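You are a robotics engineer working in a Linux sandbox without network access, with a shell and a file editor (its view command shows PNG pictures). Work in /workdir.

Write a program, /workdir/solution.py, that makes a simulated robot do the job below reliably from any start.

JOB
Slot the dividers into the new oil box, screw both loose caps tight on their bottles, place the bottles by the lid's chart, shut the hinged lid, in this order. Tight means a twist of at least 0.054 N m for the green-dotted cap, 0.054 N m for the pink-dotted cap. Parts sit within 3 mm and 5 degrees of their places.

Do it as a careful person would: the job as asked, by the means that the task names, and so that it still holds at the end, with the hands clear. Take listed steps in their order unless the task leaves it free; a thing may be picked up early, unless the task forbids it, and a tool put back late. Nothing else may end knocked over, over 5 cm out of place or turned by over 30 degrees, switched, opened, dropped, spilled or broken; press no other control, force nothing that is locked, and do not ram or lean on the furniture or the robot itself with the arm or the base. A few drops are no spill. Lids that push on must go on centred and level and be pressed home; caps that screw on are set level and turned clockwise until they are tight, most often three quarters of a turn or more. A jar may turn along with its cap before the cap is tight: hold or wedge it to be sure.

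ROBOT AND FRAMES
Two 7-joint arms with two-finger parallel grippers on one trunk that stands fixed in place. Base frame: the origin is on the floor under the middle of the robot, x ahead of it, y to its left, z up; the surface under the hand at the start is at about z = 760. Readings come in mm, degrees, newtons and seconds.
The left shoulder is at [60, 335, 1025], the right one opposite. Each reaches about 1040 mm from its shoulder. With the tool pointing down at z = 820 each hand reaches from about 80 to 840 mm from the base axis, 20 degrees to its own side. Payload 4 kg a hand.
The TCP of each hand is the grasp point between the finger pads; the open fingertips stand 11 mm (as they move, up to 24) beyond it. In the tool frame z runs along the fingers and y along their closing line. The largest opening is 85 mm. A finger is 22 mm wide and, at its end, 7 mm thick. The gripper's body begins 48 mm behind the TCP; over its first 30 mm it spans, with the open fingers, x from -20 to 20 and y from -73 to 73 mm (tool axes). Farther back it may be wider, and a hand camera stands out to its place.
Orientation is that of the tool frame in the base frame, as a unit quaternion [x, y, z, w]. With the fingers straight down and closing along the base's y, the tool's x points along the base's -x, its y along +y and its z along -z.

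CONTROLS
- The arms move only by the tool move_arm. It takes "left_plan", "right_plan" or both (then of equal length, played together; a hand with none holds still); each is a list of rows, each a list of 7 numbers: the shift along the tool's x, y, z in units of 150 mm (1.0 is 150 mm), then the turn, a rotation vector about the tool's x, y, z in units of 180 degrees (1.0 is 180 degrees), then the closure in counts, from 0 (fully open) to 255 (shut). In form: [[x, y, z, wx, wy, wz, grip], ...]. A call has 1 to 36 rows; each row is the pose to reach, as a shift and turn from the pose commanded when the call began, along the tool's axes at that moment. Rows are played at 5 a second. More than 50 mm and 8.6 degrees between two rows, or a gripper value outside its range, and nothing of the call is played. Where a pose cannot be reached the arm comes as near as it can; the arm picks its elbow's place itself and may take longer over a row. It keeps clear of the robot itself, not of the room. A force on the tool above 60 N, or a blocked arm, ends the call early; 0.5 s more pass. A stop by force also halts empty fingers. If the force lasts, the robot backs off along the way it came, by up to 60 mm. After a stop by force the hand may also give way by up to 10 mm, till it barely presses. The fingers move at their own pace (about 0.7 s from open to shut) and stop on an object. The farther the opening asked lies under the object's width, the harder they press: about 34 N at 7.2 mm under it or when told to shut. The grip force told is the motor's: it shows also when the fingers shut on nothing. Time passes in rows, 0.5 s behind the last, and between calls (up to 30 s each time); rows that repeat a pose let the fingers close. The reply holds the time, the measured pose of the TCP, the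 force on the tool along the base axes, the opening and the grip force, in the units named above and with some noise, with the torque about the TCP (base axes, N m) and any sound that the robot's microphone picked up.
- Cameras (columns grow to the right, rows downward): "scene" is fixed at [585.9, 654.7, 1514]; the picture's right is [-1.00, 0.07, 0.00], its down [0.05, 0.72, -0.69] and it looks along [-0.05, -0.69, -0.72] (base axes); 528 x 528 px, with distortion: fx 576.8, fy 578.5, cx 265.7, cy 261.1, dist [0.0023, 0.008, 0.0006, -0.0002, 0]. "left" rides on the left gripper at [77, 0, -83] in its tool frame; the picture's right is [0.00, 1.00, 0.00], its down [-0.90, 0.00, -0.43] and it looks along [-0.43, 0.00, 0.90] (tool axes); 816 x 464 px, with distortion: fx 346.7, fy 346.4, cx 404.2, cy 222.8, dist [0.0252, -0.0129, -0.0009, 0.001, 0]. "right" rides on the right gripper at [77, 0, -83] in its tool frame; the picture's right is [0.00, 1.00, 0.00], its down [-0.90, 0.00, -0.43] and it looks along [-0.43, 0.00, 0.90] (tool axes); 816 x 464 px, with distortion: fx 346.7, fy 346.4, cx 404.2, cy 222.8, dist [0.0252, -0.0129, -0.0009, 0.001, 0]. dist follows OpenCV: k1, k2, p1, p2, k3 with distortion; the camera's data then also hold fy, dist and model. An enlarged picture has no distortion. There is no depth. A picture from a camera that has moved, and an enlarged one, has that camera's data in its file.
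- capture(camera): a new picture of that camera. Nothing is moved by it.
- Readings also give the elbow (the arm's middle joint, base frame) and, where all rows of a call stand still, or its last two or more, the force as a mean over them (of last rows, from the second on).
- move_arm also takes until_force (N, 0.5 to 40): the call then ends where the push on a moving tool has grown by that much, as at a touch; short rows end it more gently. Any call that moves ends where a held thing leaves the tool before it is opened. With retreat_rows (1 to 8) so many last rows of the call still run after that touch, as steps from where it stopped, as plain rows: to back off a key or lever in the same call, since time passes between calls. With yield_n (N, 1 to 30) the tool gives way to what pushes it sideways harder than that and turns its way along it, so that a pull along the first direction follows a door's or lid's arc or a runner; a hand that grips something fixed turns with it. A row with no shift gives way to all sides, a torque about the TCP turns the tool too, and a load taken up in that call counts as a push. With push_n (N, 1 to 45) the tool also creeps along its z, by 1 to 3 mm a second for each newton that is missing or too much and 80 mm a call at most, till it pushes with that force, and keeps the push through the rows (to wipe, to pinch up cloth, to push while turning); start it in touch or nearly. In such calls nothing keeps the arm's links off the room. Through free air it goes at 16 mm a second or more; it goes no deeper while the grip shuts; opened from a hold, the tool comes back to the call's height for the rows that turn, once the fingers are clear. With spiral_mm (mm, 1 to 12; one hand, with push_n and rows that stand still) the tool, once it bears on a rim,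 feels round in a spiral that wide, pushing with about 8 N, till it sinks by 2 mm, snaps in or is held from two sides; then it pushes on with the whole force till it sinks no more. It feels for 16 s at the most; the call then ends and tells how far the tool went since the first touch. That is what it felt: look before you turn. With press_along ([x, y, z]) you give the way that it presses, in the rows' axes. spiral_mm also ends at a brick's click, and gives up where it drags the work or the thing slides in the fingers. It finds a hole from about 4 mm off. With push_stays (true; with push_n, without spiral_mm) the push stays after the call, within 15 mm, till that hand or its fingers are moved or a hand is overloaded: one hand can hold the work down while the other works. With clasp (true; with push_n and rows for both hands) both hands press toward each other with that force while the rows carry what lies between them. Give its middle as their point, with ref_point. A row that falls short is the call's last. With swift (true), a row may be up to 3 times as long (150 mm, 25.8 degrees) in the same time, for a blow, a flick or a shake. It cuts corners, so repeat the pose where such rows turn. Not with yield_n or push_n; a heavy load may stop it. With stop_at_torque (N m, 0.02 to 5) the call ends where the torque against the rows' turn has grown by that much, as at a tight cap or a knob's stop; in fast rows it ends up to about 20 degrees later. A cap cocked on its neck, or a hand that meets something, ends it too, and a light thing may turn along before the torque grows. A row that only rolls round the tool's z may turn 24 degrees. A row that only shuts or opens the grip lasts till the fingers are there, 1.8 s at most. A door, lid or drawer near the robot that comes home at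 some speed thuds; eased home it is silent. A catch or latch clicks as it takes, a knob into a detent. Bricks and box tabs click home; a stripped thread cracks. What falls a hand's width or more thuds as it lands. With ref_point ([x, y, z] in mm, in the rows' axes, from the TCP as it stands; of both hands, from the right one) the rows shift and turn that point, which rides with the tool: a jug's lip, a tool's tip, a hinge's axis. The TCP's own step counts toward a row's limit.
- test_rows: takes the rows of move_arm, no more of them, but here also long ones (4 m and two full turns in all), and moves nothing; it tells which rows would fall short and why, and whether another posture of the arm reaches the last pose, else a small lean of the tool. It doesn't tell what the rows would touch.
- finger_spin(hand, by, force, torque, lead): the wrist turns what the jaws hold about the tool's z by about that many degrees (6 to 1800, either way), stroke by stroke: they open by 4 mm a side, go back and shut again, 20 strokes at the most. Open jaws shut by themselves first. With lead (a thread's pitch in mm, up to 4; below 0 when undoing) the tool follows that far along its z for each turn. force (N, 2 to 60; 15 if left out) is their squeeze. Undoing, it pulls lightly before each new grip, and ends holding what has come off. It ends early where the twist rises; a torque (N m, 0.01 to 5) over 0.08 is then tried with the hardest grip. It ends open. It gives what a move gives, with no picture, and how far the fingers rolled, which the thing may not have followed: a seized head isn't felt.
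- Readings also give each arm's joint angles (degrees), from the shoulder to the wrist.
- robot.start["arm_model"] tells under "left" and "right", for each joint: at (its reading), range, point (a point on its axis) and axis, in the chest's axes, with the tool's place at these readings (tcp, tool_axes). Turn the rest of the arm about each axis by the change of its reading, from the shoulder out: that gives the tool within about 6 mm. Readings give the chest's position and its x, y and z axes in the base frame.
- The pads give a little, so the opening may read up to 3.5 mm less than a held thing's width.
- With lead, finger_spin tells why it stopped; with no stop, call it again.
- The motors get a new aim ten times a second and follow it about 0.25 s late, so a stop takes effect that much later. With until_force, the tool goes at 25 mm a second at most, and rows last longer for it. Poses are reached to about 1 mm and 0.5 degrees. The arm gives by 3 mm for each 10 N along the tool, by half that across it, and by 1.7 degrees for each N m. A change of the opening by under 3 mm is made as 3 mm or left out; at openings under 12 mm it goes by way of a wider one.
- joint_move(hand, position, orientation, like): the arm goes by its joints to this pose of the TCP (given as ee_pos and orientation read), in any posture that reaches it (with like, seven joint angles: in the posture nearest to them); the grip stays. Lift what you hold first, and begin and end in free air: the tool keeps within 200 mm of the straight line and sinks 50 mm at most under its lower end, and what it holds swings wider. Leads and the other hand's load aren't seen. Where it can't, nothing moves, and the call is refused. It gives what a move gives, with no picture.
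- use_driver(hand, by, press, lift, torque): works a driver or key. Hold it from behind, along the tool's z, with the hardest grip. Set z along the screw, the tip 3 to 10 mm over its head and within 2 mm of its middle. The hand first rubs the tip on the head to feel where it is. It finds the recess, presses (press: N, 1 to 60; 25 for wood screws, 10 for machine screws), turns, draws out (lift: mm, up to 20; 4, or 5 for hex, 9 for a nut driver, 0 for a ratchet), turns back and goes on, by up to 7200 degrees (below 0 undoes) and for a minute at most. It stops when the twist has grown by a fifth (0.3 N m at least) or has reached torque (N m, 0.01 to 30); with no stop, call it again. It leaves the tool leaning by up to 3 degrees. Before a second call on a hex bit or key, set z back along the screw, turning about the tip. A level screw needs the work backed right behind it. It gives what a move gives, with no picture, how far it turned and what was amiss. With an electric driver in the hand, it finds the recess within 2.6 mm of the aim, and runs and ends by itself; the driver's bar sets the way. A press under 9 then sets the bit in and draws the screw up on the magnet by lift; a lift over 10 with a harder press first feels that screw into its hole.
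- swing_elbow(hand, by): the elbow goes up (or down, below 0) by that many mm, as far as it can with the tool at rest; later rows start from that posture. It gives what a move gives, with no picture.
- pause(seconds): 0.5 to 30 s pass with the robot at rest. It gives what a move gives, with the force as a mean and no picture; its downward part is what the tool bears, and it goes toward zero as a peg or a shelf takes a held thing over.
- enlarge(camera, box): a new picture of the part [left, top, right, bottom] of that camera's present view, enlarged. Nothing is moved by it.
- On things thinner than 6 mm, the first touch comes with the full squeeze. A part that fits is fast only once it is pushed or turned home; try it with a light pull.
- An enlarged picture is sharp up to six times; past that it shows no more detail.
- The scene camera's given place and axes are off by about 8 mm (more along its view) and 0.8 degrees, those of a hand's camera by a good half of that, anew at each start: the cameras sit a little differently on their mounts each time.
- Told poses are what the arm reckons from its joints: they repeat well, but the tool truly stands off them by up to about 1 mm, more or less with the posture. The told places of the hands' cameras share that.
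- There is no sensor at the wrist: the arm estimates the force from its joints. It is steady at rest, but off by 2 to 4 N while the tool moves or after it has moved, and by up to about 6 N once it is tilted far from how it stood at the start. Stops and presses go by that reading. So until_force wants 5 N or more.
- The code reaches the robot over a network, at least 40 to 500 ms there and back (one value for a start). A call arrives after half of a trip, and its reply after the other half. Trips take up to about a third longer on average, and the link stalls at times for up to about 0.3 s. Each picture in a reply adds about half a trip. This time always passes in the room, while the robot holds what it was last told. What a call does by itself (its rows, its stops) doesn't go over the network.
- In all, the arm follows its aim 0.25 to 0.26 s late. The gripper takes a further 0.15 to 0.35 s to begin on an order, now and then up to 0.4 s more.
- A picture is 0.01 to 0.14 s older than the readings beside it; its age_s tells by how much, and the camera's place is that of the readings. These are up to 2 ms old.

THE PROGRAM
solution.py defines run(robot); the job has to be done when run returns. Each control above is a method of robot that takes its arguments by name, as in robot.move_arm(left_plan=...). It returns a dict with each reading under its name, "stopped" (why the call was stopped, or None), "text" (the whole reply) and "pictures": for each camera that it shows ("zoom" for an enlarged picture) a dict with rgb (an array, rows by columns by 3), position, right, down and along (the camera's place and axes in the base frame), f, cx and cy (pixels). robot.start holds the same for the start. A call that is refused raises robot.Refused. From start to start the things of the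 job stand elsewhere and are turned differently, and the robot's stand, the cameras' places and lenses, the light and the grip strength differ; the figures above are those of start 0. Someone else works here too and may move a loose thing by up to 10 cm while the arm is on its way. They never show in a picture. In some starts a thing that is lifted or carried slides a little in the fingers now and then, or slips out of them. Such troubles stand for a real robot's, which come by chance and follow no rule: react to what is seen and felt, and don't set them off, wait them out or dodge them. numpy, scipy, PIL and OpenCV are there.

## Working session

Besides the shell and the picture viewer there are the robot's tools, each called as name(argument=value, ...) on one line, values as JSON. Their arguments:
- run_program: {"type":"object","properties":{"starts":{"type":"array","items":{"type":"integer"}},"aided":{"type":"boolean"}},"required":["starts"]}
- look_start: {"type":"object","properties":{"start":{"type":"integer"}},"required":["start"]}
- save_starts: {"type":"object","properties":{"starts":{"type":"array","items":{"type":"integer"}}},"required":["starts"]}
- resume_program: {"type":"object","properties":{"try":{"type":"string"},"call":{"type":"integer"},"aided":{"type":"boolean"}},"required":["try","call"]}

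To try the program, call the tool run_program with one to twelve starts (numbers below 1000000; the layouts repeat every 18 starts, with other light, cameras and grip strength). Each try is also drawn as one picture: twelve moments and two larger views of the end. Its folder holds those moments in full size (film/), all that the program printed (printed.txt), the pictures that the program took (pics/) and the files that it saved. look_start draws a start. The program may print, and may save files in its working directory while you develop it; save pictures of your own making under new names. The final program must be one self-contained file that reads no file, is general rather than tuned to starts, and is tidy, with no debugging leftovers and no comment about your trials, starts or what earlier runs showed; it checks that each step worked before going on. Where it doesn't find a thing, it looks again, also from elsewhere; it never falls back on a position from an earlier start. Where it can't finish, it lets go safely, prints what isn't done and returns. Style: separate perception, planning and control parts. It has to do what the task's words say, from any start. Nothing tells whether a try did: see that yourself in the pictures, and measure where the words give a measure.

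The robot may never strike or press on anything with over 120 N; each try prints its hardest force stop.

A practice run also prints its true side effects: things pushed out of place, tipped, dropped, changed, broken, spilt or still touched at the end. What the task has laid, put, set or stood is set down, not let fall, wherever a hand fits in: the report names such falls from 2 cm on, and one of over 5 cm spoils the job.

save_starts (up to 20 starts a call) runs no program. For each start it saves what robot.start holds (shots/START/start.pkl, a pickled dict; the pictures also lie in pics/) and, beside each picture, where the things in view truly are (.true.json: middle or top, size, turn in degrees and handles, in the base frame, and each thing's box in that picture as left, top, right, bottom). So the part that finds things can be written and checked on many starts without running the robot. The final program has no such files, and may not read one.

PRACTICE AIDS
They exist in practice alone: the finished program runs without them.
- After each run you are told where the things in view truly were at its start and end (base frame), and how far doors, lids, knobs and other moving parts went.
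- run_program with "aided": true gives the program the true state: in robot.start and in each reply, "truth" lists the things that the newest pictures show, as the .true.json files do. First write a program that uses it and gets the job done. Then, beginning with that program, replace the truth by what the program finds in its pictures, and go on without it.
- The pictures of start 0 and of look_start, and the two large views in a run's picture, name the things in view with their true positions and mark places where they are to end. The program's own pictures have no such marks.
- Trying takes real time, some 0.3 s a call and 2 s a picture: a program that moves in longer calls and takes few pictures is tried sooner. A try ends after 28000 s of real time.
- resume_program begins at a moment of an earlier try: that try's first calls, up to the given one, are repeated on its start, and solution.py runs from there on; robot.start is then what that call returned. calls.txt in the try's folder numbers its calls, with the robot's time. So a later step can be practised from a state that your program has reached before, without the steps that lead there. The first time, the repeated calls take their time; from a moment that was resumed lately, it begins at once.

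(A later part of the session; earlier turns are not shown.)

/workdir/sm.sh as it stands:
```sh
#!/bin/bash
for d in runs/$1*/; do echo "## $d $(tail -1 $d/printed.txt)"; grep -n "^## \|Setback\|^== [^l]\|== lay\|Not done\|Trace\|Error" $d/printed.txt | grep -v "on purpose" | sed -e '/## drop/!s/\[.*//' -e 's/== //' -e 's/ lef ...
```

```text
                                                                                                                                                                                                                                                                                                                                                                                                                                                                                                                                                                                                                                                                                                                                                                                                                                                                                                                                                                                                                                                                                                                                                                                                                                                                                                                                                                                                                                                                                                                                                                                                                                                                                                                                                                                                                                                                                                                                                                                                                                                                                                                                      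                                                                                                                                                                                                                                                                                                                                                                                                                                         
END t 773.2 cpu 135

start 827: the program ran to its end; ended at 606 s after 358 calls; force stops 0; side effects: none; picture: runs/038_start827/film.png
truly, at the start (base frame, mm): long divider middle [710.0, -215.0, 785.0], turned -90.0 degrees; short divider middle [610.0, -215.0, 785.0], turned -90.0 degrees; long divider middle [660.0, -215.0, 785.0], turned -90.0 degrees; short divider middle [560.0, -215.0, 785.0], turned -90.0 degrees; patchouli oil bottle middle [637.0, 145.0, 799.0], turned 110.0 degrees; lime oil bottle middle [590.0, 105.0, 797.0], turned -78.0 degrees; clove oil bottle middle [725.0, 107.0, 799.0], turned -100.0 degrees; jasmine oil bottle middle [735.0, 228.0, 799.0], turned 16.0 degrees; chamomile oil bottle middle [693.0, 225.0, 799.0], turned -84.0 degrees; rose oil bottle middle [590.0, 159.0, 797.0], turned -80.0 degrees; pepper oil bottle middle [650.0, 101.0, 799.0], turned -93.0 degrees; mandarin oil bottle middle [562.0, 298.0, 773.0], turned 2.0 degrees; juniper oil bottle middle [735.0, 156.0, 799.0], turned 83.0 degrees; green-dotted cap middle [477.0, 63.0, 770.0], turned -87.0 degrees; pink-dotted cap middle [544.0, 148.0, 778.0], turned -138.0 degrees; hinged lid middle [753.0, -20.0, 868.0], turned to 108.0 degrees (shut 0.0, open 108.0)
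truly, at the end (base frame, mm): long divider middle [640.0, -3.0, 790.0], turned 0.0 degrees; short divider middle [660.0, -22.0, 790.0], turned -90.0 degrees; long divider middle [640.0, -40.0, 790.0], turned 0.0 degrees; short divider middle [620.0, -22.0, 790.0], turned -90.0 degrees; patchouli oil bottle middle [637.0, 145.0, 799.0], turned 110.0 degrees; lime oil bottle middle [590.0, 105.0, 797.0], turned -78.0 degrees; clove oil bottle middle [725.0, 107.0, 799.0], turned -100.0 degrees; jasmine oil bottle middle [735.0, 228.0, 799.0], turned 16.0 degrees; chamomile oil bottle middle [693.0, 225.0, 799.0], turned -84.0 degrees; rose oil bottle middle [590.0, 159.0, 797.0], turned -80.0 degrees; pepper oil bottle middle [650.0, 101.0, 799.0], turned -93.0 degrees; mandarin oil bottle middle [562.0, 298.0, 773.0], turned 2.0 degrees; juniper oil bottle middle [735.0, 156.0, 799.0], turned 83.0 degrees; green-dotted cap middle [477.0, 63.0, 770.0], turned -87.0 degrees; pink-dotted cap middle [544.0, 148.0, 778.0], turned -138.0 degrees; hinged lid middle [752.0, -22.0, 868.0], turned to 108.0 degrees (shut 0.0, open 108.0)
truly, parts that move: hinged lid turns from 0 (shut) to 108 (open) degrees: 108 at the start, 108 to 108 on the way, 108 at the end
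                                                                                                                                                                                                                                                                                                                                                                                                                                                                                                                                                                                                                                                                                                                                                                                                                                                                                                                                                                                                                                                                                                                                                                                                                                                                                                                                                                                                                                                                                                                                                                                                                                                                                                                                                                                                                                                                                                                                                                                                                                                                                                                                                                                                                                                                                                                                                                                                                                                                                                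                                                                                
END t 606.2 cpu 60

start 828: the program ran to its end; ended at 760 s after 387 calls; force stops 0; side effects: none; picture: runs/038_start828/film.png
truly, at the start (base frame, mm): long divider middle [660.0, -215.0, 785.0], turned -90.0 degrees; short divider middle [560.0, -215.0, 785.0], turned -90.0 degrees; long divider middle [610.0, -215.0, 785.0], turned -90.0 degrees; short divider middle [510.0, -215.0, 785.0], turned -90.0 degrees; patchouli oil bottle middle [600.0, 163.0, 799.0], turned -115.0 degrees; lime oil bottle middle [540.0, 105.0, 797.0], turned -78.0 degrees; clove oil bottle middle [660.0, 105.0, 799.0], turned -91.0 degrees; jasmine oil bottle middle [660.0, 221.0, 799.0], turned -104.0 degrees; chamomile oil bottle middle [608.0, 297.0, 773.0], turned -6.0 degrees; rose oil bottle middle [540.0, 159.0, 797.0], turned -80.0 degrees; pepper oil bottle middle [600.0, 101.0, 799.0], turned -93.0 degrees; mandarin oil bottle middle [544.0, 299.0, 772.0], turned 173.0 degrees; juniper oil bottle middle [660.0, 159.0, 799.0], turned -69.0 degrees; green-dotted cap middle [432.0, 130.0, 770.0], turned -97.0 degrees; pink-dotted cap middle [495.0, 183.0, 778.0], turned -113.0 degrees; hinged lid middle [703.0, -20.0, 868.0], turned to 108.0 degrees (shut 0.0, open 108.0)
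truly, at the end (base frame, mm): long divider middle [591.0, -1.0, 790.0], turned 0.0 degrees; short divider middle [610.0, -20.0, 790.0], turned -90.0 degrees; long divider middle [591.0, -38.0, 790.0], turned 0.0 degrees; short divider middle [571.0, -19.0, 790.0], turned -90.0 degrees; patchouli oil bottle middle [600.0, 163.0, 799.0], turned -115.0 degrees; lime oil bottle middle [540.0, 105.0, 797.0], turned -78.0 degrees; clove oil bottle middle [660.0, 105.0, 799.0], turned -91.0 degrees; jasmine oil bottle middle [660.0, 221.0, 799.0], turned -104.0 degrees; chamomile oil bottle middle [608.0, 297.0, 773.0], turned -6.0 degrees; rose oil bottle middle [540.0, 159.0, 797.0], turned -80.0 degrees; pepper oil bottle middle [600.0, 101.0, 799.0], turned -93.0 degrees; mandarin oil bottle middle [544.0, 299.0, 772.0], turned 173.0 degrees; juniper oil bottle middle [660.0, 159.0, 799.0], turned -69.0 degrees; green-dotted cap middle [432.0, 130.0, 770.0], turned -97.0 degrees; pink-dotted cap middle [495.0, 183.0, 778.0], turned -113.0 degrees; hinged lid middle [703.0, -20.0, 868.0], turned to 108.0 degrees (shut 0.0, open 108.0)
truly, parts that move: hinged lid turns from 0 (shut) to 108 (open) degrees: 108 at the start, 108 to 108 on the way, 108 at the end
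                                                                                                                                                                                                                                                                                                                                                                                                                                                                                                                                                                                                                                                                                                                                                                                                                                                                                                                                                                                                                                                                                                                                                                                                                                                                                                                                                                                                                                                                                                                                                                                                                                                                                                                                                                                                                                                                                                                                                                                                                                                                                                                                                                                                                                                                                                                                                                                                                                                                                                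                                                                                
END t 759.7 cpu 65

start 829: the program ran to its end; ended at 278 s after 166 calls; force stops 0; side effects: none; picture: runs/038_start829/film.png
truly, at the start (base frame, mm): long divider middle [560.0, -265.0, 785.0], turned -90.0 degrees; short divider middle [460.0, -265.0, 785.0], turned -90.0 degrees; long divider middle [510.0, -265.0, 785.0], turned -90.0 degrees; short divider middle [410.0, -265.0, 785.0], turned -90.0 degrees; patchouli oil bottle middle [500.0, 113.0, 799.0], turned -115.0 degrees; lime oil bottle middle [440.0, 55.0, 797.0], turned -78.0 degrees; clove oil bottle middle [560.0, 55.0, 799.0], turned -91.0 degrees; jasmine oil bottle middle [560.0, 171.0, 799.0], turned -104.0 degrees; chamomile oil bottle middle [541.0, 252.0, 772.0], turned -177.0 degrees; rose oil bottle middle [402.0, 100.0, 797.0], turned -25.0 degrees; pepper oil bottle middle [500.0, 51.0, 799.0], turned -93.0 degrees; mandarin oil bottle middle [462.0, 203.0, 799.0], turned -41.0 degrees; juniper oil bottle middle [560.0, 109.0, 799.0], turned -69.0 degrees; green-dotted cap middle [384.0, 12.0, 778.0], turned -172.0 degrees; pink-dotted cap middle [352.0, 105.0, 778.0], turned -176.0 degrees; hinged lid middle [603.0, -70.0, 868.0], turned to 108.0 degrees (shut 0.0, open 108.0)
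truly, at the end (base frame, mm): long divider middle [490.0, -52.0, 790.0], turned 0.0 degrees; short divider middle [509.0, -71.0, 790.0], turned -90.0 degrees; long divider middle [490.0, -89.0, 790.0], turned 0.0 degrees; short divider middle [470.0, -71.0, 790.0], turned -90.0 degrees; patchouli oil bottle middle [500.0, 113.0, 799.0], turned -115.0 degrees; lime oil bottle middle [440.0, 55.0, 797.0], turned -78.0 degrees; clove oil bottle middle [560.0, 55.0, 799.0], turned -91.0 degrees; jasmine oil bottle middle [560.0, 171.0, 799.0], turned -104.0 degrees; chamomile oil bottle middle [541.0, 252.0, 772.0], turned -177.0 degrees; rose oil bottle middle [402.0, 100.0, 797.0], turned -25.0 degrees; pepper oil bottle middle [500.0, 51.0, 799.0], turned -93.0 degrees; mandarin oil bottle middle [462.0, 203.0, 799.0], turned -41.0 degrees; juniper oil bottle middle [560.0, 109.0, 799.0], turned -69.0 degrees; green-dotted cap middle [384.0, 12.0, 778.0], turned -172.0 degrees; pink-dotted cap middle [352.0, 105.0, 778.0], turned -176.0 degrees; hinged lid middle [602.0, -71.0, 868.0], turned to 108.0 degrees (shut 0.0, open 108.0)
truly, parts that move: hinged lid turns from 0 (shut) to 108 (open) degrees: 108 at the start, 108 to 108 on the way, 108 at the end
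                                                                                                                                                                                                                                                                                                                                                                                                                                                                                                                                                                                                                                                                                                                                                                                                                                                                                                                                                                                                                                                                                                                                                                                                                                                                                                                                                                                                                                                                                                                                                                                                                                                                                                                                                                                                                                                                                                                                                                                                                                                                                                                                                                                                                                                                                                                                                                                                                                                                                                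                                                                                
END t 277.8 cpu 10
```

```bash
cd /workdir; ls runs | tail -15; ./sm.sh 038 | head -150
```

```text
036_start809
036_start810
036_start811
037_start803
037_start811
038_start820
038_start821
038_start822
038_start823
038_start824
038_start825
038_start826
038_start827
038_start828
038_start829
## runs/038_start820/ END t 799.8 cpu 139
 D122
   !75 ## drop 99 [('l', [38, -161, 8], 67)] -> lay_flat div121
   !123 ## drop 92 [('l', [-2, -153, 7], 72)] -> lay_flat div122 D122 turn_on_edge div122
   !281 ## stood -> lay_flat div122
   !317 Setback  the divider is not where it was -> lay_flat div113
   !353 Setback  the divider is not where it was -> lay_flat div122
   !389 Setback  the divider is not where it was -> lay_flat div122
   !424 Setback  the divider is not where it was -> lay_flat div122
   !460 Setback  the divider is not where it was -> lay_flat div113
   !496 Setback  the divider is not where it was -> lay_flat div113
   !531 Setback  the divider is not where it was -> lay_flat div122
   !567 Setback  the divider is not where it was -> lay_flat div122
   !602 Setback  the divider is not where it was ->
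   !609 Not done  slotting the dividers ->
   !610 Not done  screwing the caps tight ->
   !611 Not done  placing the bottles ->
   !612 Not done  shutting the lid ->
## runs/038_start821/ END t 659.1 cpu 61

   !70 ## drop 41 [] ->
   !104 ## drop 45 [('l', [55, -193, 8], 115)] -> lay_flat div120 D122 lay_flat div122 turn_on_edge div122
   !316 ## stood -> lay_flat div113 turn_on_edge div122 D122 D113 D113
   !549 Not done  screwing the caps tight ->
   !550 Not done  placing the bottles ->
   !551 Not done  shutting the lid ->
## runs/038_start822/ END t 904.3 cpu 155

   !79 ## stood -> D122 lay_flat div122
   !165 ## drop 39 [] -> lay_flat div122 lay_flat div121
   !255 Setback  the jaws closed to 0 mm on a thing 31 mm wide -> lay_flat div117
   !297 Setback  the jaws closed to 11.2 mm on a thing 31 mm wide -> lay_flat div116
   !340 Setback  the jaws closed to 0 mm on a thing 31 mm wide -> lay_flat div116
   !381 Setback  the jaws closed to 0 mm on a thing 31 mm wide -> lay_flat div116
   !421 Setback  the jaws closed to 0 mm on a thing 31 mm wide -> lay_flat div117
   !463 Setback  the jaws closed to 10.8 mm on a thing 31 mm wide -> lay_flat div115
   !505 Setback  the jaws closed to 0 mm on a thing 31 mm wide -> lay_flat div117
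   !545 Setback  the jaws closed to 0 mm on a thing 31 mm wide -> lay_flat div116
   !585 Setback  the jaws closed to 0 mm on a thing 31 mm wide -> lay_flat div116
   !627 Setback  the jaws closed to 9.9 mm on a thing 31 mm wide ->
   !636 Not done  slotting the dividers ->
   !637 Not done  screwing the caps tight ->
   !638 Not done  placing the bottles ->
   !639 Not done  shutting the lid ->
## runs/038_start823/ END t 881.2 cpu 96
 D122
   !75 ## drop 99 [('l', [40, -161, 7], 69)] -> D122
   !125 ## drop 92 [('l', [40, -161, 7], 69), ('l', [17, -172, 26], 0)] -> lay_flat div122 lay_flat div122 turn_on_edge div122
   !306 ## stood -> lay_flat div122
   !345 Setback  the divider is not where it was -> lay_flat div122 turn_on_edge div122 D122 lay_flat div113 turn_on_edge div122 D122 D113 D113
   !707 Not done  screwing the caps tight ->
   !708 Not done  placing the bottles ->
   !709 Not done  shutting the lid ->
## runs/038_start824/ END t 694.6 cpu 69

   !79 ## stood -> D122
   !128 ## drop 65 [('l', [38, -194, 8], 113)] -> lay_flat div122
   !175 ## drop 39 [('l', [38, -194, 8], 113)] -> lay_flat div122 lay_flat div122 turn_on_edge div122 D122 lay_flat div122 turn_on_edge div122 D122 D113 D113
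   !569 Not done  screwing the caps tight ->
   !570 Not done  placing the bottles ->
   !571 Not done  shutting the lid ->
## runs/038_start825/ END t 942.2 cpu 132

   !79 ## stood -> D122
   !129 Setback  the thing slipped out of the fingers -> lay_flat div122 turn_on_edge div122
   !233 ## drop 143 [('l', [-119, -56, 1], 90), ('l', [-85, -74, 4], 88)] -> lay_flat div122
   !285 ## drop 138 [('l', [-124, -146, 1], 90), ('l', [-82, -72, 1], 90)] -> lay_flat div122 turn_on_edge div122
   !382 Setback  the thing slipped out of the fingers -> lay_flat div122 lay_flat div122 lay_flat div122 turn_on_edge div122 D122 lay_flat div122 turn_on_edge div122 D122 D113 D113
   !808 Not done  screwing the caps tight ->
   !809 Not done  placing the bottles ->
   !810 Not done  shutting the lid ->
## runs/038_start826/ END t 773.2 cpu 135
 D122
   !110 ## drop 27 [] -> D122 D113
   !234 ## stood -> lay_flat div122
   !270 Setback  the divider is not where it was -> lay_flat div122
   !305 Setback  the divider is not where it was -> lay_flat div122
   !341 Setback  the divider is not where it was -> lay_flat div122
   !376 Setback  the divider is not where it was -> lay_flat div122
   !412 Setback  the divider is not where it was -> lay_flat div113
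   !462 ## drop 113 [('s', [-150, -100, -1], 65)] -> lay_flat div116
   !498 Setback  the divider is not where it was -> lay_flat div116
   !534 Setback  the divider is not where it was -> lay_flat div116
   !570 Setback  the divider is not where it was -> lay_flat div113
   !606 Setback  the divider is not where it was ->
   !613 Not done  slotting the dividers ->
   !614 Not done  screwing the caps tight ->
   !615 Not done  placing the bottles ->
   !616 Not done  shutting the lid ->
## runs/038_start827/ END t 606.2 cpu 60

   !78 ## stood -> D122
   !128 ## drop 113 [('l', [31, -125, 7], 84)] -> lay_flat div118 lay_flat div122 turn_on_edge div122 D122 lay_flat div122
   !341 ## drop 25 [('l', [-123, -186, 1], 90)] -> turn_on_edge div122 D122 D113 D113
   !531 Not done  screwing the caps tight ->
   !532 Not done  placing the bottles ->
   !533 Not done  shutting the lid ->
## runs/038_start828/ END t 759.7 cpu 65

   !71 ## drop 32 [('l', [86, -195, 8], 114)] -> lay_flat div119
   !169 ## stood -> turn_on_edge div122 D122 lay_flat div122
   !284 ## drop 60 [('l', [-27, -123, 1], 90)] -> lay_flat div122 turn_on_edge div122
   !371 Setback  the thing slipped out of the fingers -> turn_on_edge div122 D122 D113 D113
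   !553 Not done  screwing the caps tight ->
   !554 Not done  placing the bottles ->
   !555 Not done  shutting the lid ->
## runs/038_start829/ END t 277.8 cpu 10

   !5 Setback  a pose is out of reach -> D122 D122 D113 D113
   !237 Not done  screwing the caps tight ->
   !238 Not done  placing the bottles ->
   !239 Not done  shutting the lid ->
```

```bash
cd /workdir; cat src/50_job*
```

```text
# ======================================================================================
# The job
# ======================================================================================

PARK = {"left": pose((500.0, 460.0, 1050.0), 0.0), "right": pose((500.0, -460.0, 1050.0), 0.0)}
OVERVIEWS = ((500.0, -40.0, 1120.0), (590.0, -80.0, 1060.0), (420.0, -40.0, 1120.0), (540.0, -180.0, 1080.0))
DIVIDER_VIEWS = (((-130.0, -190.0), (-10.0, -190.0), 90.0),     # the eye's and the target's x, y from the box; side
                 ((110.0, -190.0), (-10.0, -190.0), 90.0),
                 ((-60.0, -90.0), (-30.0, -140.0), -90.0),
                 ((-10.0, -290.0), (-10.0, -160.0), -90.0),
                 ((-150.0, 0.0), (-100.0, -20.0), -90.0))
SURVEY_PLACES = ((-30.0, 30.0, 0.0), (-30.0, 290.0, 0.0), (-190.0, 200.0, 90.0),      # x, y from the box; side
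                 (-90.0, -90.0, 0.0), (-90.0, 400.0, 0.0), (70.0, 170.0, 0.0))
TIGHT_TWIST = 0.10                      # N m; well above the 0.054 N m that count as tight
THREAD_PITCH = 3.3
STROKE = 310.0                          # as far as the wrist turns a cap in one go
HOVER = 45.0                            # height above a grasp from which the last look is taken
PLACED_WELL, PLACED_WITHIN = 2.0, 3.0   # how near to its place a bottle should be, and has to be
SETBACKS_PER_STEP = 12


class Job:
    def __init__(self, robot):
        self.robot = robot
        self.left, self.right = Arm(robot, "left"), Arm(robot, "right")
        self.world = World()
        self.chart = None
        self.overviews = cycle(OVERVIEWS)
        self.loose = set()              # the numbers of the bottles whose caps are not tight yet
        self.strokes = Counter()        # how often each of those caps has been turned on its neck
        self.placings = Counter()       # how often each bottle has been set in its cell

    # ---- looking -------------------------------------------------------------------

    def aim(self, arm, view_pose, opening=None):
        """Takes the hand's camera to the viewpoint, if there is one. Tells whether it got there."""
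        if view_pose is None:
            return False
        if arm.twisted:
            self.park(arm)
        try:
            arm.travel(self.world, view_pose, opening)
        except OutOfReach:
            return False
        return True

    def find_box(self, arm):
        for point in islice(self.overviews, len(OVERVIEWS)):
            arm.move([unwound(arm.name, pose(point, 180.0))], 0.0)
            view = arm.look()
            arm.camera.grey = commonest_grey(view)
            box = spot_box(view)
            if box is not None:
                self.world.box, self.world.mat = box, Mat(box.centre, np.full(2, 500.0), 0.0)
                return view
        raise Setback("the box is not in sight")

    def calibrate(self, arm):
        """Finds how the hand's camera really sits, from the box as it shows in several poses."""
        world, views = self.world, []
        for view_pose in calibration_views(arm.name, world):
            if self.aim(arm, view_pose, 85.0):
                views.append(arm.look(world.box.point(0.0, 0.0, RIM_Z), 160.0))
        if len(views) < 3:
            raise Setback("the box cannot be seen from enough sides")
        arm.camera.mount = np.zeros(6)
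        arm.camera.grey = np.nanmedian([grey_of_mat(view, world.box) for view in views], axis=0)
        box = fit_box(views, world.box, rough=True, calibrate=True)
        if box is None:
            raise Setback("the views of the box do not agree")
        world.box = box
        return views

    def check_box(self, view):
        box = locate_box(view, self.world.box)
        if box is None:
            raise Setback("the box is not where it was")
        self.world.box = box

    def look_at_box(self, arm, side):
        """Finds the box anew from above."""
        middle = self.world.box.point(0.0, 0.0, RIM_Z)
        for turn, height in ((0.0, 270.0), (0.0, 420.0), (70.0, 420.0), (-70.0, 420.0)):
            eye = middle + height * UP + 60.0 * heading(side + turn)
            if self.aim(arm, survey_view(arm.name, eye, middle, side + turn)):
                with suppress(Setback):
                    return self.check_box(arm.look())
        raise Setback("the box is not in sight")

    def survey_dividers(self, arm):
        """Looks from two sides, and from more while dividers are missing."""
        world, before, views = self.world, self.world.dividers, []
        for eye, target, side in DIVIDER_VIEWS:
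            middle = world.box.point(*target, MAT_Z + 15.0)
            if self.aim(arm, survey_view(arm.name, world.box.point(*eye, MAT_Z + 360.0), middle, side), 0.0):
                views.append(Mosaic([arm.look(middle, 175.0), arm.look()]))
            if len(views) > 1:
                world.dividers = find_dividers(views, world)
                if world.holders:
                    doubt_strays(world.dividers, before)
                sure = len(views) > 2 or not any(divider.roll for divider in world.dividers)
                if sure and len(world.dividers) >= 4 - world.seated:
                    break
        world.holders = world.holders or [divider.holder for divider in world.dividers if not divider.roll]

    def survey_items(self, arm):
        """Looks from two places, and from more until nine bottles and their caps are counted."""
        world, views, sightings = self.world, [], []
        middle = world.box.point(-40.0, 160.0, MAT_Z + 30.0)
        for x, y, side in SURVEY_PLACES:
            if not self.aim(arm, survey_view(arm.name, world.box.point(x, y, MAT_Z + 470.0), middle, side), 0.0):
                continue
            whole = arm.look()
            world.box = locate_box(whole, world.box) or world.box
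            views.append(Mosaic([arm.look(middle + s * 60.0 * heading(side), 240.0) for s in (-1.0, 1.0)] + [whole]))
            sightings.append(sightings_of_items(views[-1], world))
            if len(views) > 1:
                world.items = find_items(views, sightings, self.chart)
                name_items(world.items, self.chart, arm.camera)
            if len(views) > 3:
                for number in set(range(9)) - {bottle.number for bottle in world.bottles}:
                    if stray := find_stray_bottle(views, world, self.chart[number]):
                        world.items = [item for item in world.items if not is_cap_of(item, stray)]
                        world.items.append(replace(stray, number=number))
            if len(views) > 1 and all_counted(world.items, len(views) // 4):
                return
        world.doubted.clear()
        raise Setback("not all bottles and caps are in sight")

    def look_at_chart(self, arm):
        box = self.world.box
        middle = box.lid_point(LID_OPEN, CHART_ROWS[1], 0.0, CHART_DEPTH)
        for turn, lean, distance in ((-170.0, -28.0, 290.0), (-150.0, -20.0, 330.0), (170.0, -35.0, 260.0)):
            if self.aim(arm, reachable_viewpoint(arm.name, self.world, middle, box.yaw + turn, lean, distance), 85.0):
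                self.chart = read_chart(arm.look(middle, 140.0), box)
                if self.chart is not None:
                    return
        raise Setback("the chart cannot be read")

    def look_closely(self, arm, item):
        """Corrects the item's place from near by."""
        found = fit_item([arm.look(item.top, 55.0)], item, 7.0)
        if found is None:
            self.world.doubted.append(item.base)
            raise Setback("the thing is not where it was")
        item.base, item.axis = found.base, found.axis

    def tell_ends(self, arm, cap):
        """Looks at a lying cap end on, to tell its top from its mouth. Tells whether it could."""
        for view_pose in islice(end_views(arm.name, self.world, cap), 3):
            found = self.aim(arm, view_pose, 85.0) and read_ends(arm.look(cap.middle, 55.0), cap)
            if found:
                cap.base, cap.axis = found.base, found.axis
                above = pose(cap.middle + 230.0 * UP, facing(arm.name, cap.middle))
                return self.aim(arm, drawn_into_reach(arm.name, above))
        return False

    def off_centre(self, arm, bottles):
        """Measures from near by which of the bottles in the box stand too far from their cells' middles."""
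        self.look_at_box(arm, 0.0)
        view = arm.look(self.world.box.point(0.0, 0.0, RIM_Z), 150.0)
        self.check_box(view)
        for bottle in bottles:
            bottle.base = (fit_item([view], bottle, 4.0) or bottle).base
        return [bottle for bottle in bottles if norm(bottle.base - self.world.box.cell(bottle.number))
                > (PLACED_WELL if self.placings[bottle.number] < 3 else PLACED_WITHIN)]

    # ---- handling ------------------------------------------------------------------

    def park(self, arm):
        goal = PARK[arm.name]
        if self.world.box is not None and norm(arm.pose - goal) > 20.0 and not (arm.twisted and arm.pose[2] > 1020.0):
            with suppress(OutOfReach):
                arm.travel(self.world, goal)
        if arm.twisted or norm(arm.pose - goal) > 20.0:
            arm.swing_to(goal)

    def other(self, arm):
        return self.right if arm is self.left else self.left

    def pick_up(self, arm, grasp, shape, *widths, slack=2.0):
        """Comes down on a thing, grasps and lifts it."""
        self.world.failed.append(grasp)
        arm.move([raised(grasp, 20.0 + slack)])
        if arm.lower(grasp, slack) > slack:
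            raise Setback("the fingers came down on something")
        arm.grasp(shape, *widths)
        self.world.failed.pop()
        self.world.doubted.clear()
        arm.move([raised(arm.pose, 10.0)])

    def take(self, arm, item, grasp, width=None):
        """Looks at the item from just above and picks it up. Gives the grasp as it was made."""
        width = width or 2 * (NECK_RADIUS if item.kind == "open" else CAP_RADIUS)
        arm.travel(self.world, raised(grasp, HOVER), width + jaw_clearance(self.world, item))
        planned = replace(item)
        if not item.leaning:
            self.look_closely(arm, item)
        self.pick_up(arm, moved_with(grasp, planned, item), item_shape(item), width)
        return arm.origin

    def put(self, arm, item, down, extra=JAW_CLEARANCE, hover=14.0):
        """Carries the held item over the pose, sets it down by touch and lets go."""
        arm.travel(self.world, raised(down, hover), without=item)
        if arm.lower(raised(down, -2.5), 11.5) > 11.5:
            raise Setback("the thing met something before it was down")
        arm.release(extra)

    def relocate(self, arm, item, up, down, width=None):
        """Takes the item in the one pose and sets it down in the other."""
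        spot, axis = from_tool(down, in_tool(up, item.middle)), axes(down) @ axes(up).T @ item.axis
        grasp = self.take(arm, item, up, width)
        self.put(arm, item, delivery(grasp, item.middle, spot, *down[3:5]))
        item.base, item.axis = spot - HEIGHT[item.kind] / 2 * axis, axis
        arm.move([raised(backed(arm.pose, 25.0), 25.0)])
        self.park(arm)

    def stand_up(self, *items):
        """Turns one of the fallen items toward upright; else moves one, or what is in its way, to allow that."""
        world, left = self.world, self.left
        for item in items:
            if not (item.kind == "cap" and item.lying) or self.tell_ends(left, item):
                for up, down in islice(plans_to_right(left.name, world, item), 12):
                    if left.can_follow([raised(up, 90.0), up, raised(up, 30.0), raised(down, 30.0), down]):
                        return self.relocate(left, item, up, down)
        for arm, item in product((left, self.right), items):
            plan = None if item.overturned else plan_to_move_fallen(arm.name, world, item)
            if plan is not None:
                self.park(self.other(arm))
                return self.relocate(arm, item, *plan)
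        return self.set_aside(plans_to_make_room(world, items[0]))

    def set_aside(self, plans):
        self.relocate(self.left, *first(plans, "no way to make room"))

    def put_in_cell(self, arm, bottle, up, down):
        self.look_at_box(arm, down[3])
        grasp = self.take(arm, bottle, up)
        down = delivery(grasp, bottle.base, self.world.box.cell(bottle.number), *down[3:5])
        self.put(arm, bottle, down, JAW_CLEARANCE / 2, RIM_Z - FLOOR_Z + 10.0)
        self.placings[bottle.number] += 1
        arm.rise(30.0)

    def take_divider(self, divider, slot):
        """Grasps and lifts a standing divider."""
        arm, up = self.right, plan_divider(self.world, divider, slot)
        arm.travel(self.world, raised(up, HOVER), 24.0)
        if fit_divider([arm.look()], [divider], 4.0) is None:
            raise Setback("the divider is not where it was")
        self.pick_up(arm, up, divider_shape(divider), DIVIDER_THICKNESS)
        arm.move([raised(arm.pose, 40.0)], shift=15.0)

    def pinch(self, divider, grasp, *widths):
        """Shuts the jaws on a fallen divider and lifts it."""
        arm = self.right
        arm.travel(self.world, raised(grasp, HOVER), PINCH_OPENING)
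        if not wood_at(arm.look(), divider):
            raise Setback("the divider is not where it was")
        self.pick_up(arm, raised(grasp, -3.5), divider_shape(divider), *widths, slack=16.0)
        arm.move([raised(arm.pose, 40.0)], shift=15.0)

    def lay_flat(self, divider):
        """Lays a fallen divider on the bare mat; one that comes up by its faces is let go at a slant."""
        arm = self.right
        up, down = plan_to_lay_flat(self.world, divider)
        self.pinch(divider, up, DIVIDER_HEIGHT - 1.0, DIVIDER_THICKNESS)
        if arm.width < DIVIDER_HEIGHT / 2:
            down[5] = 30.0 * np.sign(axes(down)[:2, 1] @ (self.world.box.centre - down[:2]))
        arm.travel(self.world, raised(down, 35.0), without=divider)
        arm.lower(raised(down, -2.5), 20.0)
        arm.release(9.0)
        arm.move([backed(arm.pose, 50.0)], shift=10.0)

    def turn_on_edge(self, divider, slot):
        """The right hand picks up a flat divider and takes it anew from the left one, which rolls it."""
        world, left, right = self.world, self.left, self.right
        lean = best_lean(world, slot, 0.0)
        self.pinch(divider, plan_pinch(world, divider, 8.0), DIVIDER_HEIGHT - 1.0)
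        offer, hold, roll = plan_handover(world, divider, right.origin)
        right.travel(world, offer, without=divider)
        left.travel(world, backed(hold, 50.0), 24.0)
        left.move([hold], shift=15.0)
        left.take_over(right, DIVIDER_THICKNESS)
        right.move([backed(right.pose, 50.0)], 24.0 + DIVIDER_HEIGHT)
        left.roll(roll, 10.0)
        top = top_edge(left.held()).mean(axis=0)
        grasp = delivery(grasp_divider(slot, slot.yaw, lean), slot.top, top, offer[3], offer[4] + lean)
        right.move([backed(grasp, 40.0)], 24.0)
        right.move([grasp], shift=10.0)
        right.take_over(left, DIVIDER_THICKNESS)
        left.move([backed(left.pose, 50.0)])
        self.park(left)

    def square_up(self, divider):
        """Presses the lower edge of the held divider onto the mat, which sets it level in the fingers."""
        arm = self.right
        down = plan_to_square_up(self.world, divider, arm.load, arm.pose[3])
        arm.travel(self.world, raised(down, 25.0), without=divider)
        arm.lower(raised(down, -6.0), 20.0)
        arm.load = arm.load + (down[2] - arm.press(12.0)) * UP @ axes(down)
        arm.rise(30.0)

    def insert(self, divider):
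        """Takes the divider that the hand holds to the next slot, lines its end up with the groove and lowers it."""
        world, arm, depth = self.world, self.right, RIM_Z - FLOOR_Z

        def seated(along, above):
            slot = world.box.slots()[world.seated]
            return holding_level(arm.load, slot.top + along * heading(slot.yaw) + above * UP, slot.yaw)

        for attempt, nudge in enumerate((0.0, 0.0, 0.0, -0.9, 0.9, -1.8, 1.8)):
            arm.travel(world, seated(25.0, depth + 22.0), without=divider)
            world.box = fit_box([arm.look()], world.box) or world.box
            now, arm.load = arm.measured(), arm.load * [1, 0, 1]
            end = top_edge(arm.held()).mean(axis=0) + divider.length / 2 * heading(now[3])
            arm.load = arm.load + end_offset(arm.look(end - 20.0 * UP, 35.0), end, heading(now[3])) @ axes(now)
            arm.travel(world, seated(nudge, depth + 22.0), without=divider)
            arm.move([seated(nudge, depth + 9.0)])
            entered = arm.lower(seated(nudge, depth - 10.0), 12.0, 5.0, 2.5) < 2.0
            if entered and arm.lower(seated(nudge, -1.5), 10.5, 8.0) < 10.5:
                break
            arm.rise(seated(nudge, depth + 22.0)[2] - arm.pose[2])
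            if attempt % 2:
                self.square_up(divider)
        else:
            raise Setback("the divider does not find its grooves")
        arm.release(9.0)
        arm.rise(28.0)
        world.dividers.remove(divider)

    def slot_is_filled(self):
        """Presses on the next slot. Tells whether a divider is home in it."""
        arm, slot = self.right, self.world.box.slots()[self.world.seated]
        above = unwound(arm.name, raised(grasp_divider(slot, slot.yaw, best_lean(self.world, slot)), 35.0))
        arm.travel(self.world, above, 0.0)
        for force in (10.0, 20.0):
            height = arm.feel_height(slot.top, *above[3:5], force)
            if height < 2.5:
                return height > -4.0
        raise Setback("the divider does not go all the way down")

    def screw_on(self, arm, cap, bottle, up):
        """Sets the cap on the neck and runs it down, pressing the bottle onto the mat meanwhile."""
        grasp = self.take(arm, cap, up)
        side = facing(arm.name, bottle.base) + STROKE / 2
        for nudge in (0.0, -1.2, 1.2):
            beside = bottle.base + (CAP_REST + 18.0) * UP - 22.0 * heading(side)
            arm.travel(self.world, delivery(grasp, cap.base, beside, side, 0.0), without=cap)
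            self.look_closely(arm, bottle)
            seated = delivery(grasp, cap.base, bottle.base + CAP_REST * UP + nudge * heading(side), side, 0.0)
            arm.move([raised(seated, 18.0)])
            if arm.lower(raised(seated, -7.0), 15.0) < 2.0:
                raise Setback("there is no neck under the cap")
            if arm.press(5.0) < seated[2] + 5.5:
                break
        else:
            raise Setback("the cap does not go over the neck")
        self.world.items.remove(cap)
        bottle.kind, arm.load = "bottle", None
        arm.roll(STROKE, 12.0, push_n=10.0)
        arm.release(JAW_CLEARANCE)
        arm.rise(20.0)
        self.strokes[bottle.number] = 1
        arm.roll(-STROKE, 22.0)
        self.run_down(arm, bottle)

    def bring_cap(self, arm, bottle):
        """Screws the bottle's cap on, or first sees to it that the cap stands upright and free."""
        cap = max((item for item in self.world.items if item.kind == "cap"),
                  key=lambda item: (item.number == bottle.number, not item.upright))
        if not cap.upright:
            self.stand_up(cap)
        elif (up := plan_upright_grasp(arm.name, self.world, cap)) is None:
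            self.set_aside(plans_to_make_room(self.world, cap))
        else:
            self.screw_on(arm, cap, bottle, up)

    def run_down(self, arm, bottle):
        """Gives the cap that sits on a bottle one more stroke."""
        side = facing(arm.name, bottle.base) + STROKE / 2
        arm.travel(self.world, raised(grasp_from_above(bottle, side, 0.0), HOVER), 2 * CAP_RADIUS + JAW_CLEARANCE)
        self.look_closely(arm, bottle)
        arm.move([raised(grasp_from_above(bottle, side, 0.0), 22.0)])
        if arm.lower(grasp_from_above(bottle, side, 0.0), 2.0) > 2.0:
            raise Setback("the fingers came down on something")
        arm.grasp(item_shape(bottle), 2 * CAP_RADIUS)
        arm.load = None
        arm.roll(STROKE, 12.0, push_n=10.0)
        self.strokes[bottle.number] += 1
        arm.release(JAW_CLEARANCE)
        arm.rise(40.0)

    def tighten(self, bottle, up):
        """The right hand holds the bottle while the left one turns the cap up to its twist."""
        left, right = self.left, self.right
        self.park(left)
        for station, waiting, hold in plans_to_hold(self.world, bottle, up):
            way = [raised(waiting, 100.0), waiting]
            if right.can_follow([*way, hold]) and right.follow(way, 45.0) and right.can_follow([hold]):
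                break
            self.park(right)
        else:
            raise Setback("no way to hold the bottle")
        grasp = self.take(left, bottle, up)
        hanging = from_tool(station, in_tool(grasp, bottle.base) * [1, 0, 1])
        left.travel(self.world, station, without=bottle)
        try:
            right.move([hold], shift=15.0)
            strokes = self.strokes.pop(bottle.number)       # a cap that came up alone has to be run down anew
            right.grasp(hanging[None], 2 * BODY_RADIUS)
            self.strokes[bottle.number] = strokes
            if any(left.spin(360.0, TIGHT_TWIST, THREAD_PITCH) for _ in range(2)):
                self.loose.discard(bottle.number)
            left.move([station])
            left.grasp(item_shape(replace(bottle, base=hanging)), 2 * CAP_RADIUS)
            left.origin = grasp
        finally:
            right.release(20.0)
            right.move([waiting])
        self.put(left, bottle, grasp)
        left.rise(30.0)
        self.park(right)
        if bottle.number in self.loose:
            raise Setback("the cap did not come up to its twist")

    def swing_lid(self):
        world = self.world
        self.look_at_box(self.left, 0.0)
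        arms = (self.left, self.right) if world.box.centre[1] > 0 else (self.right, self.left)
        for arm, side in product(arms, (90.0, -90.0)):
            poses, openings = zip(*lid_path(world.box, side, 25.0 if arm is self.left else -25.0))
            if arm.can_follow([backed(poses[0], 45.0), *poses[::8], poses[-1]]):
                break
        else:
            raise Setback("the lid is out of reach")
        self.park(self.other(arm))
        arm.travel(world, backed(poses[0], 45.0), 85.0)
        arm.move(poses[:1], shift=10.0)
        for part in (slice(1, 31), slice(31, None)):
            if not arm.play(poses[part], openings[part], until_force=15.0):
                raise Setback("the lid met something")
            world.lid = 0.0                 # from half way on it comes down by its own weight
        arm.move([raised(backed(arm.pose, 30.0), 10.0)])

    def let_go(self, arm):
        """After a setback: puts back what the hand holds, opens it and takes it out of the way."""
        arm.resync()
        if arm.load is not None and arm.width > 1.0:
            with suppress(Setback):
                arm.rise(50.0)
                arm.move([raised(arm.origin, max(60.0, arm.pose[2] - arm.origin[2])), raised(arm.origin, 45.0)])
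                arm.lower(raised(arm.origin, -2.5), 8.0)
        if 1.0 < arm.width < 30.0 and arm.opening < arm.width - 1.0:
            arm.release(JAW_CLEARANCE / 2)
        arm.load = None
        with suppress(Setback, self.robot.Refused):
            if arm.pose[2] < 950.0:
                arm.follow([backed(arm.pose, 30.0), raised(backed(arm.pose, 30.0), 40.0)])
            self.park(arm)

    # ---- the steps: each call does one piece and tells whether the step is complete ----

    def get_ready(self):
        left, right = self.left, self.right
        self.park(left)
        views = [self.find_box(right)]
        views += self.calibrate(right)
        mat = find_mat(views, self.world.box)
        if mat is None:
            raise Setback("the mat is not in sight")
        self.world.mat = mat
        self.park(right)
        self.calibrate(left)
        self.look_at_chart(left)
        self.park(left)
        return True

    def slot_dividers(self):
        world, arm = self.world, self.right
        self.look_at_box(arm, 90.0)
        self.survey_dividers(arm)
        while world.seated < 4:
            slot = world.box.slots()[world.seated]
            if len(world.dividers) >= 4 - world.seated or not self.slot_is_filled():
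                divider = next_divider(world, slot)
                if not divider.roll:
                    self.take_divider(divider, slot)
                elif lies_clear(world, divider) and divider.length == slot.length:
                    self.turn_on_edge(divider, slot)
                else:
                    self.lay_flat(divider)
                    return False
                self.insert(divider)
                if not self.slot_is_filled():
                    raise Setback("the divider is not in its slot")
            world.seated += 1
        self.park(arm)
        return True

    def cap_bottles(self):
        world, arm = self.world, self.left
        self.survey_items(arm)
        self.loose |= {item.number for item in world.items if item.kind == "open"}
        if not self.loose:
            return True
        bottle = next(bottle for bottle in world.bottles if bottle.number == min(self.loose))
        if not bottle.upright:
            self.stand_up(bottle)
        elif not room_to_turn(world, bottle, bottle.base):
            spots = (spot for spot in free_spots(world, bottle) if room_to_turn(world, bottle, spot))
            self.set_aside(plans_to_set_aside(world, bottle, spots))
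        elif bottle.kind == "open":
            self.bring_cap(arm, bottle)
        elif self.strokes[bottle.number] < 2:
            self.run_down(arm, bottle)
        else:
            self.tighten(bottle, plan_upright_grasp(arm.name, world, bottle))
        return False

    def place_bottles(self):
        world, arm = self.world, self.left
        self.survey_items(arm)
        waiting = [bottle for bottle in world.bottles
                   if not bottle.upright or norm(bottle.base - world.box.cell(bottle.number)) > 9.0]
        waiting = waiting or self.off_centre(arm, world.bottles)

        def turn(bottle):
            """First what is in or on the box, then what stands, then what lies, last what was set aside."""
            if bottle.leaning or world.box.holds(bottle.middle):
                return 0
            return 2 if bottle.lying else 3 if self.placings[bottle.number] else 1

        for bottle in sorted(waiting, key=lambda bottle: (turn(bottle), bottle.base[1])):
            cell = world.box.cell(bottle.number)
            if not bottle.upright:
                self.stand_up(*(other for other in waiting if not other.upright and turn(other) == turn(bottle)))
            elif any(norm(other.base - cell) < 20.0 for other in waiting if other is not bottle):
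                self.set_aside(plans_to_set_aside(world, bottle, free_spots(world, bottle)))
            elif plan := plan_transfer(arm.name, world, bottle, cell):
                self.put_in_cell(arm, bottle, *plan)
            else:
                continue
            return False
        if waiting:
            raise Setback("no free grasp of a bottle")
        return True

    def shut_lid(self):
        world = self.world
        if world.lid > 0.0:
            self.swing_lid()
        front = world.box.lid_point(0.0, LID_LENGTH - 20.0, 0.0, LID_TOP)
        arm = min((self.left, self.right), key=lambda arm: norm(arm.pose[:3] - front))
        side = facing(arm.name, front)
        arm.travel(world, pose(front + 60.0 * UP, side), 0.0)
        for force in (8.0, 16.0):
            height = arm.feel_height(front, side, 0.0, force)
            if abs(height) < 3.0:
                return True
            if height < 0.0:
                world.lid = LID_OPEN
                break
        raise Setback("the lid is not down on the rim")

    def work_at(self, step):
        setbacks = 0
        for _ in range(50):
            try:
                if step():
                    return
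            except Exception as trouble:    # whatever it was, the hands let go and the step starts afresh
                print("Setback:", trouble)
                for arm in (self.left, self.right):
                    self.let_go(arm)
                setbacks += 1
                if setbacks == SETBACKS_PER_STEP:
                    break
        raise Unfinished


def run(robot):
    job = Job(robot)
    steps = [("finding the box and reading its chart", job.get_ready), ("slotting the dividers", job.slot_dividers),
             ("screwing the caps tight", job.cap_bottles), ("placing the bottles", job.place_bottles),
             ("shutting the lid", job.shut_lid)]
    with suppress(Unfinished):
        while steps:
            job.work_at(steps[0][1])
            print("Done:", steps.pop(0)[0])
    for arm in (job.left, job.right):
        job.let_go(arm)
    for name, _ in steps:
        print("Not done:", name)
```

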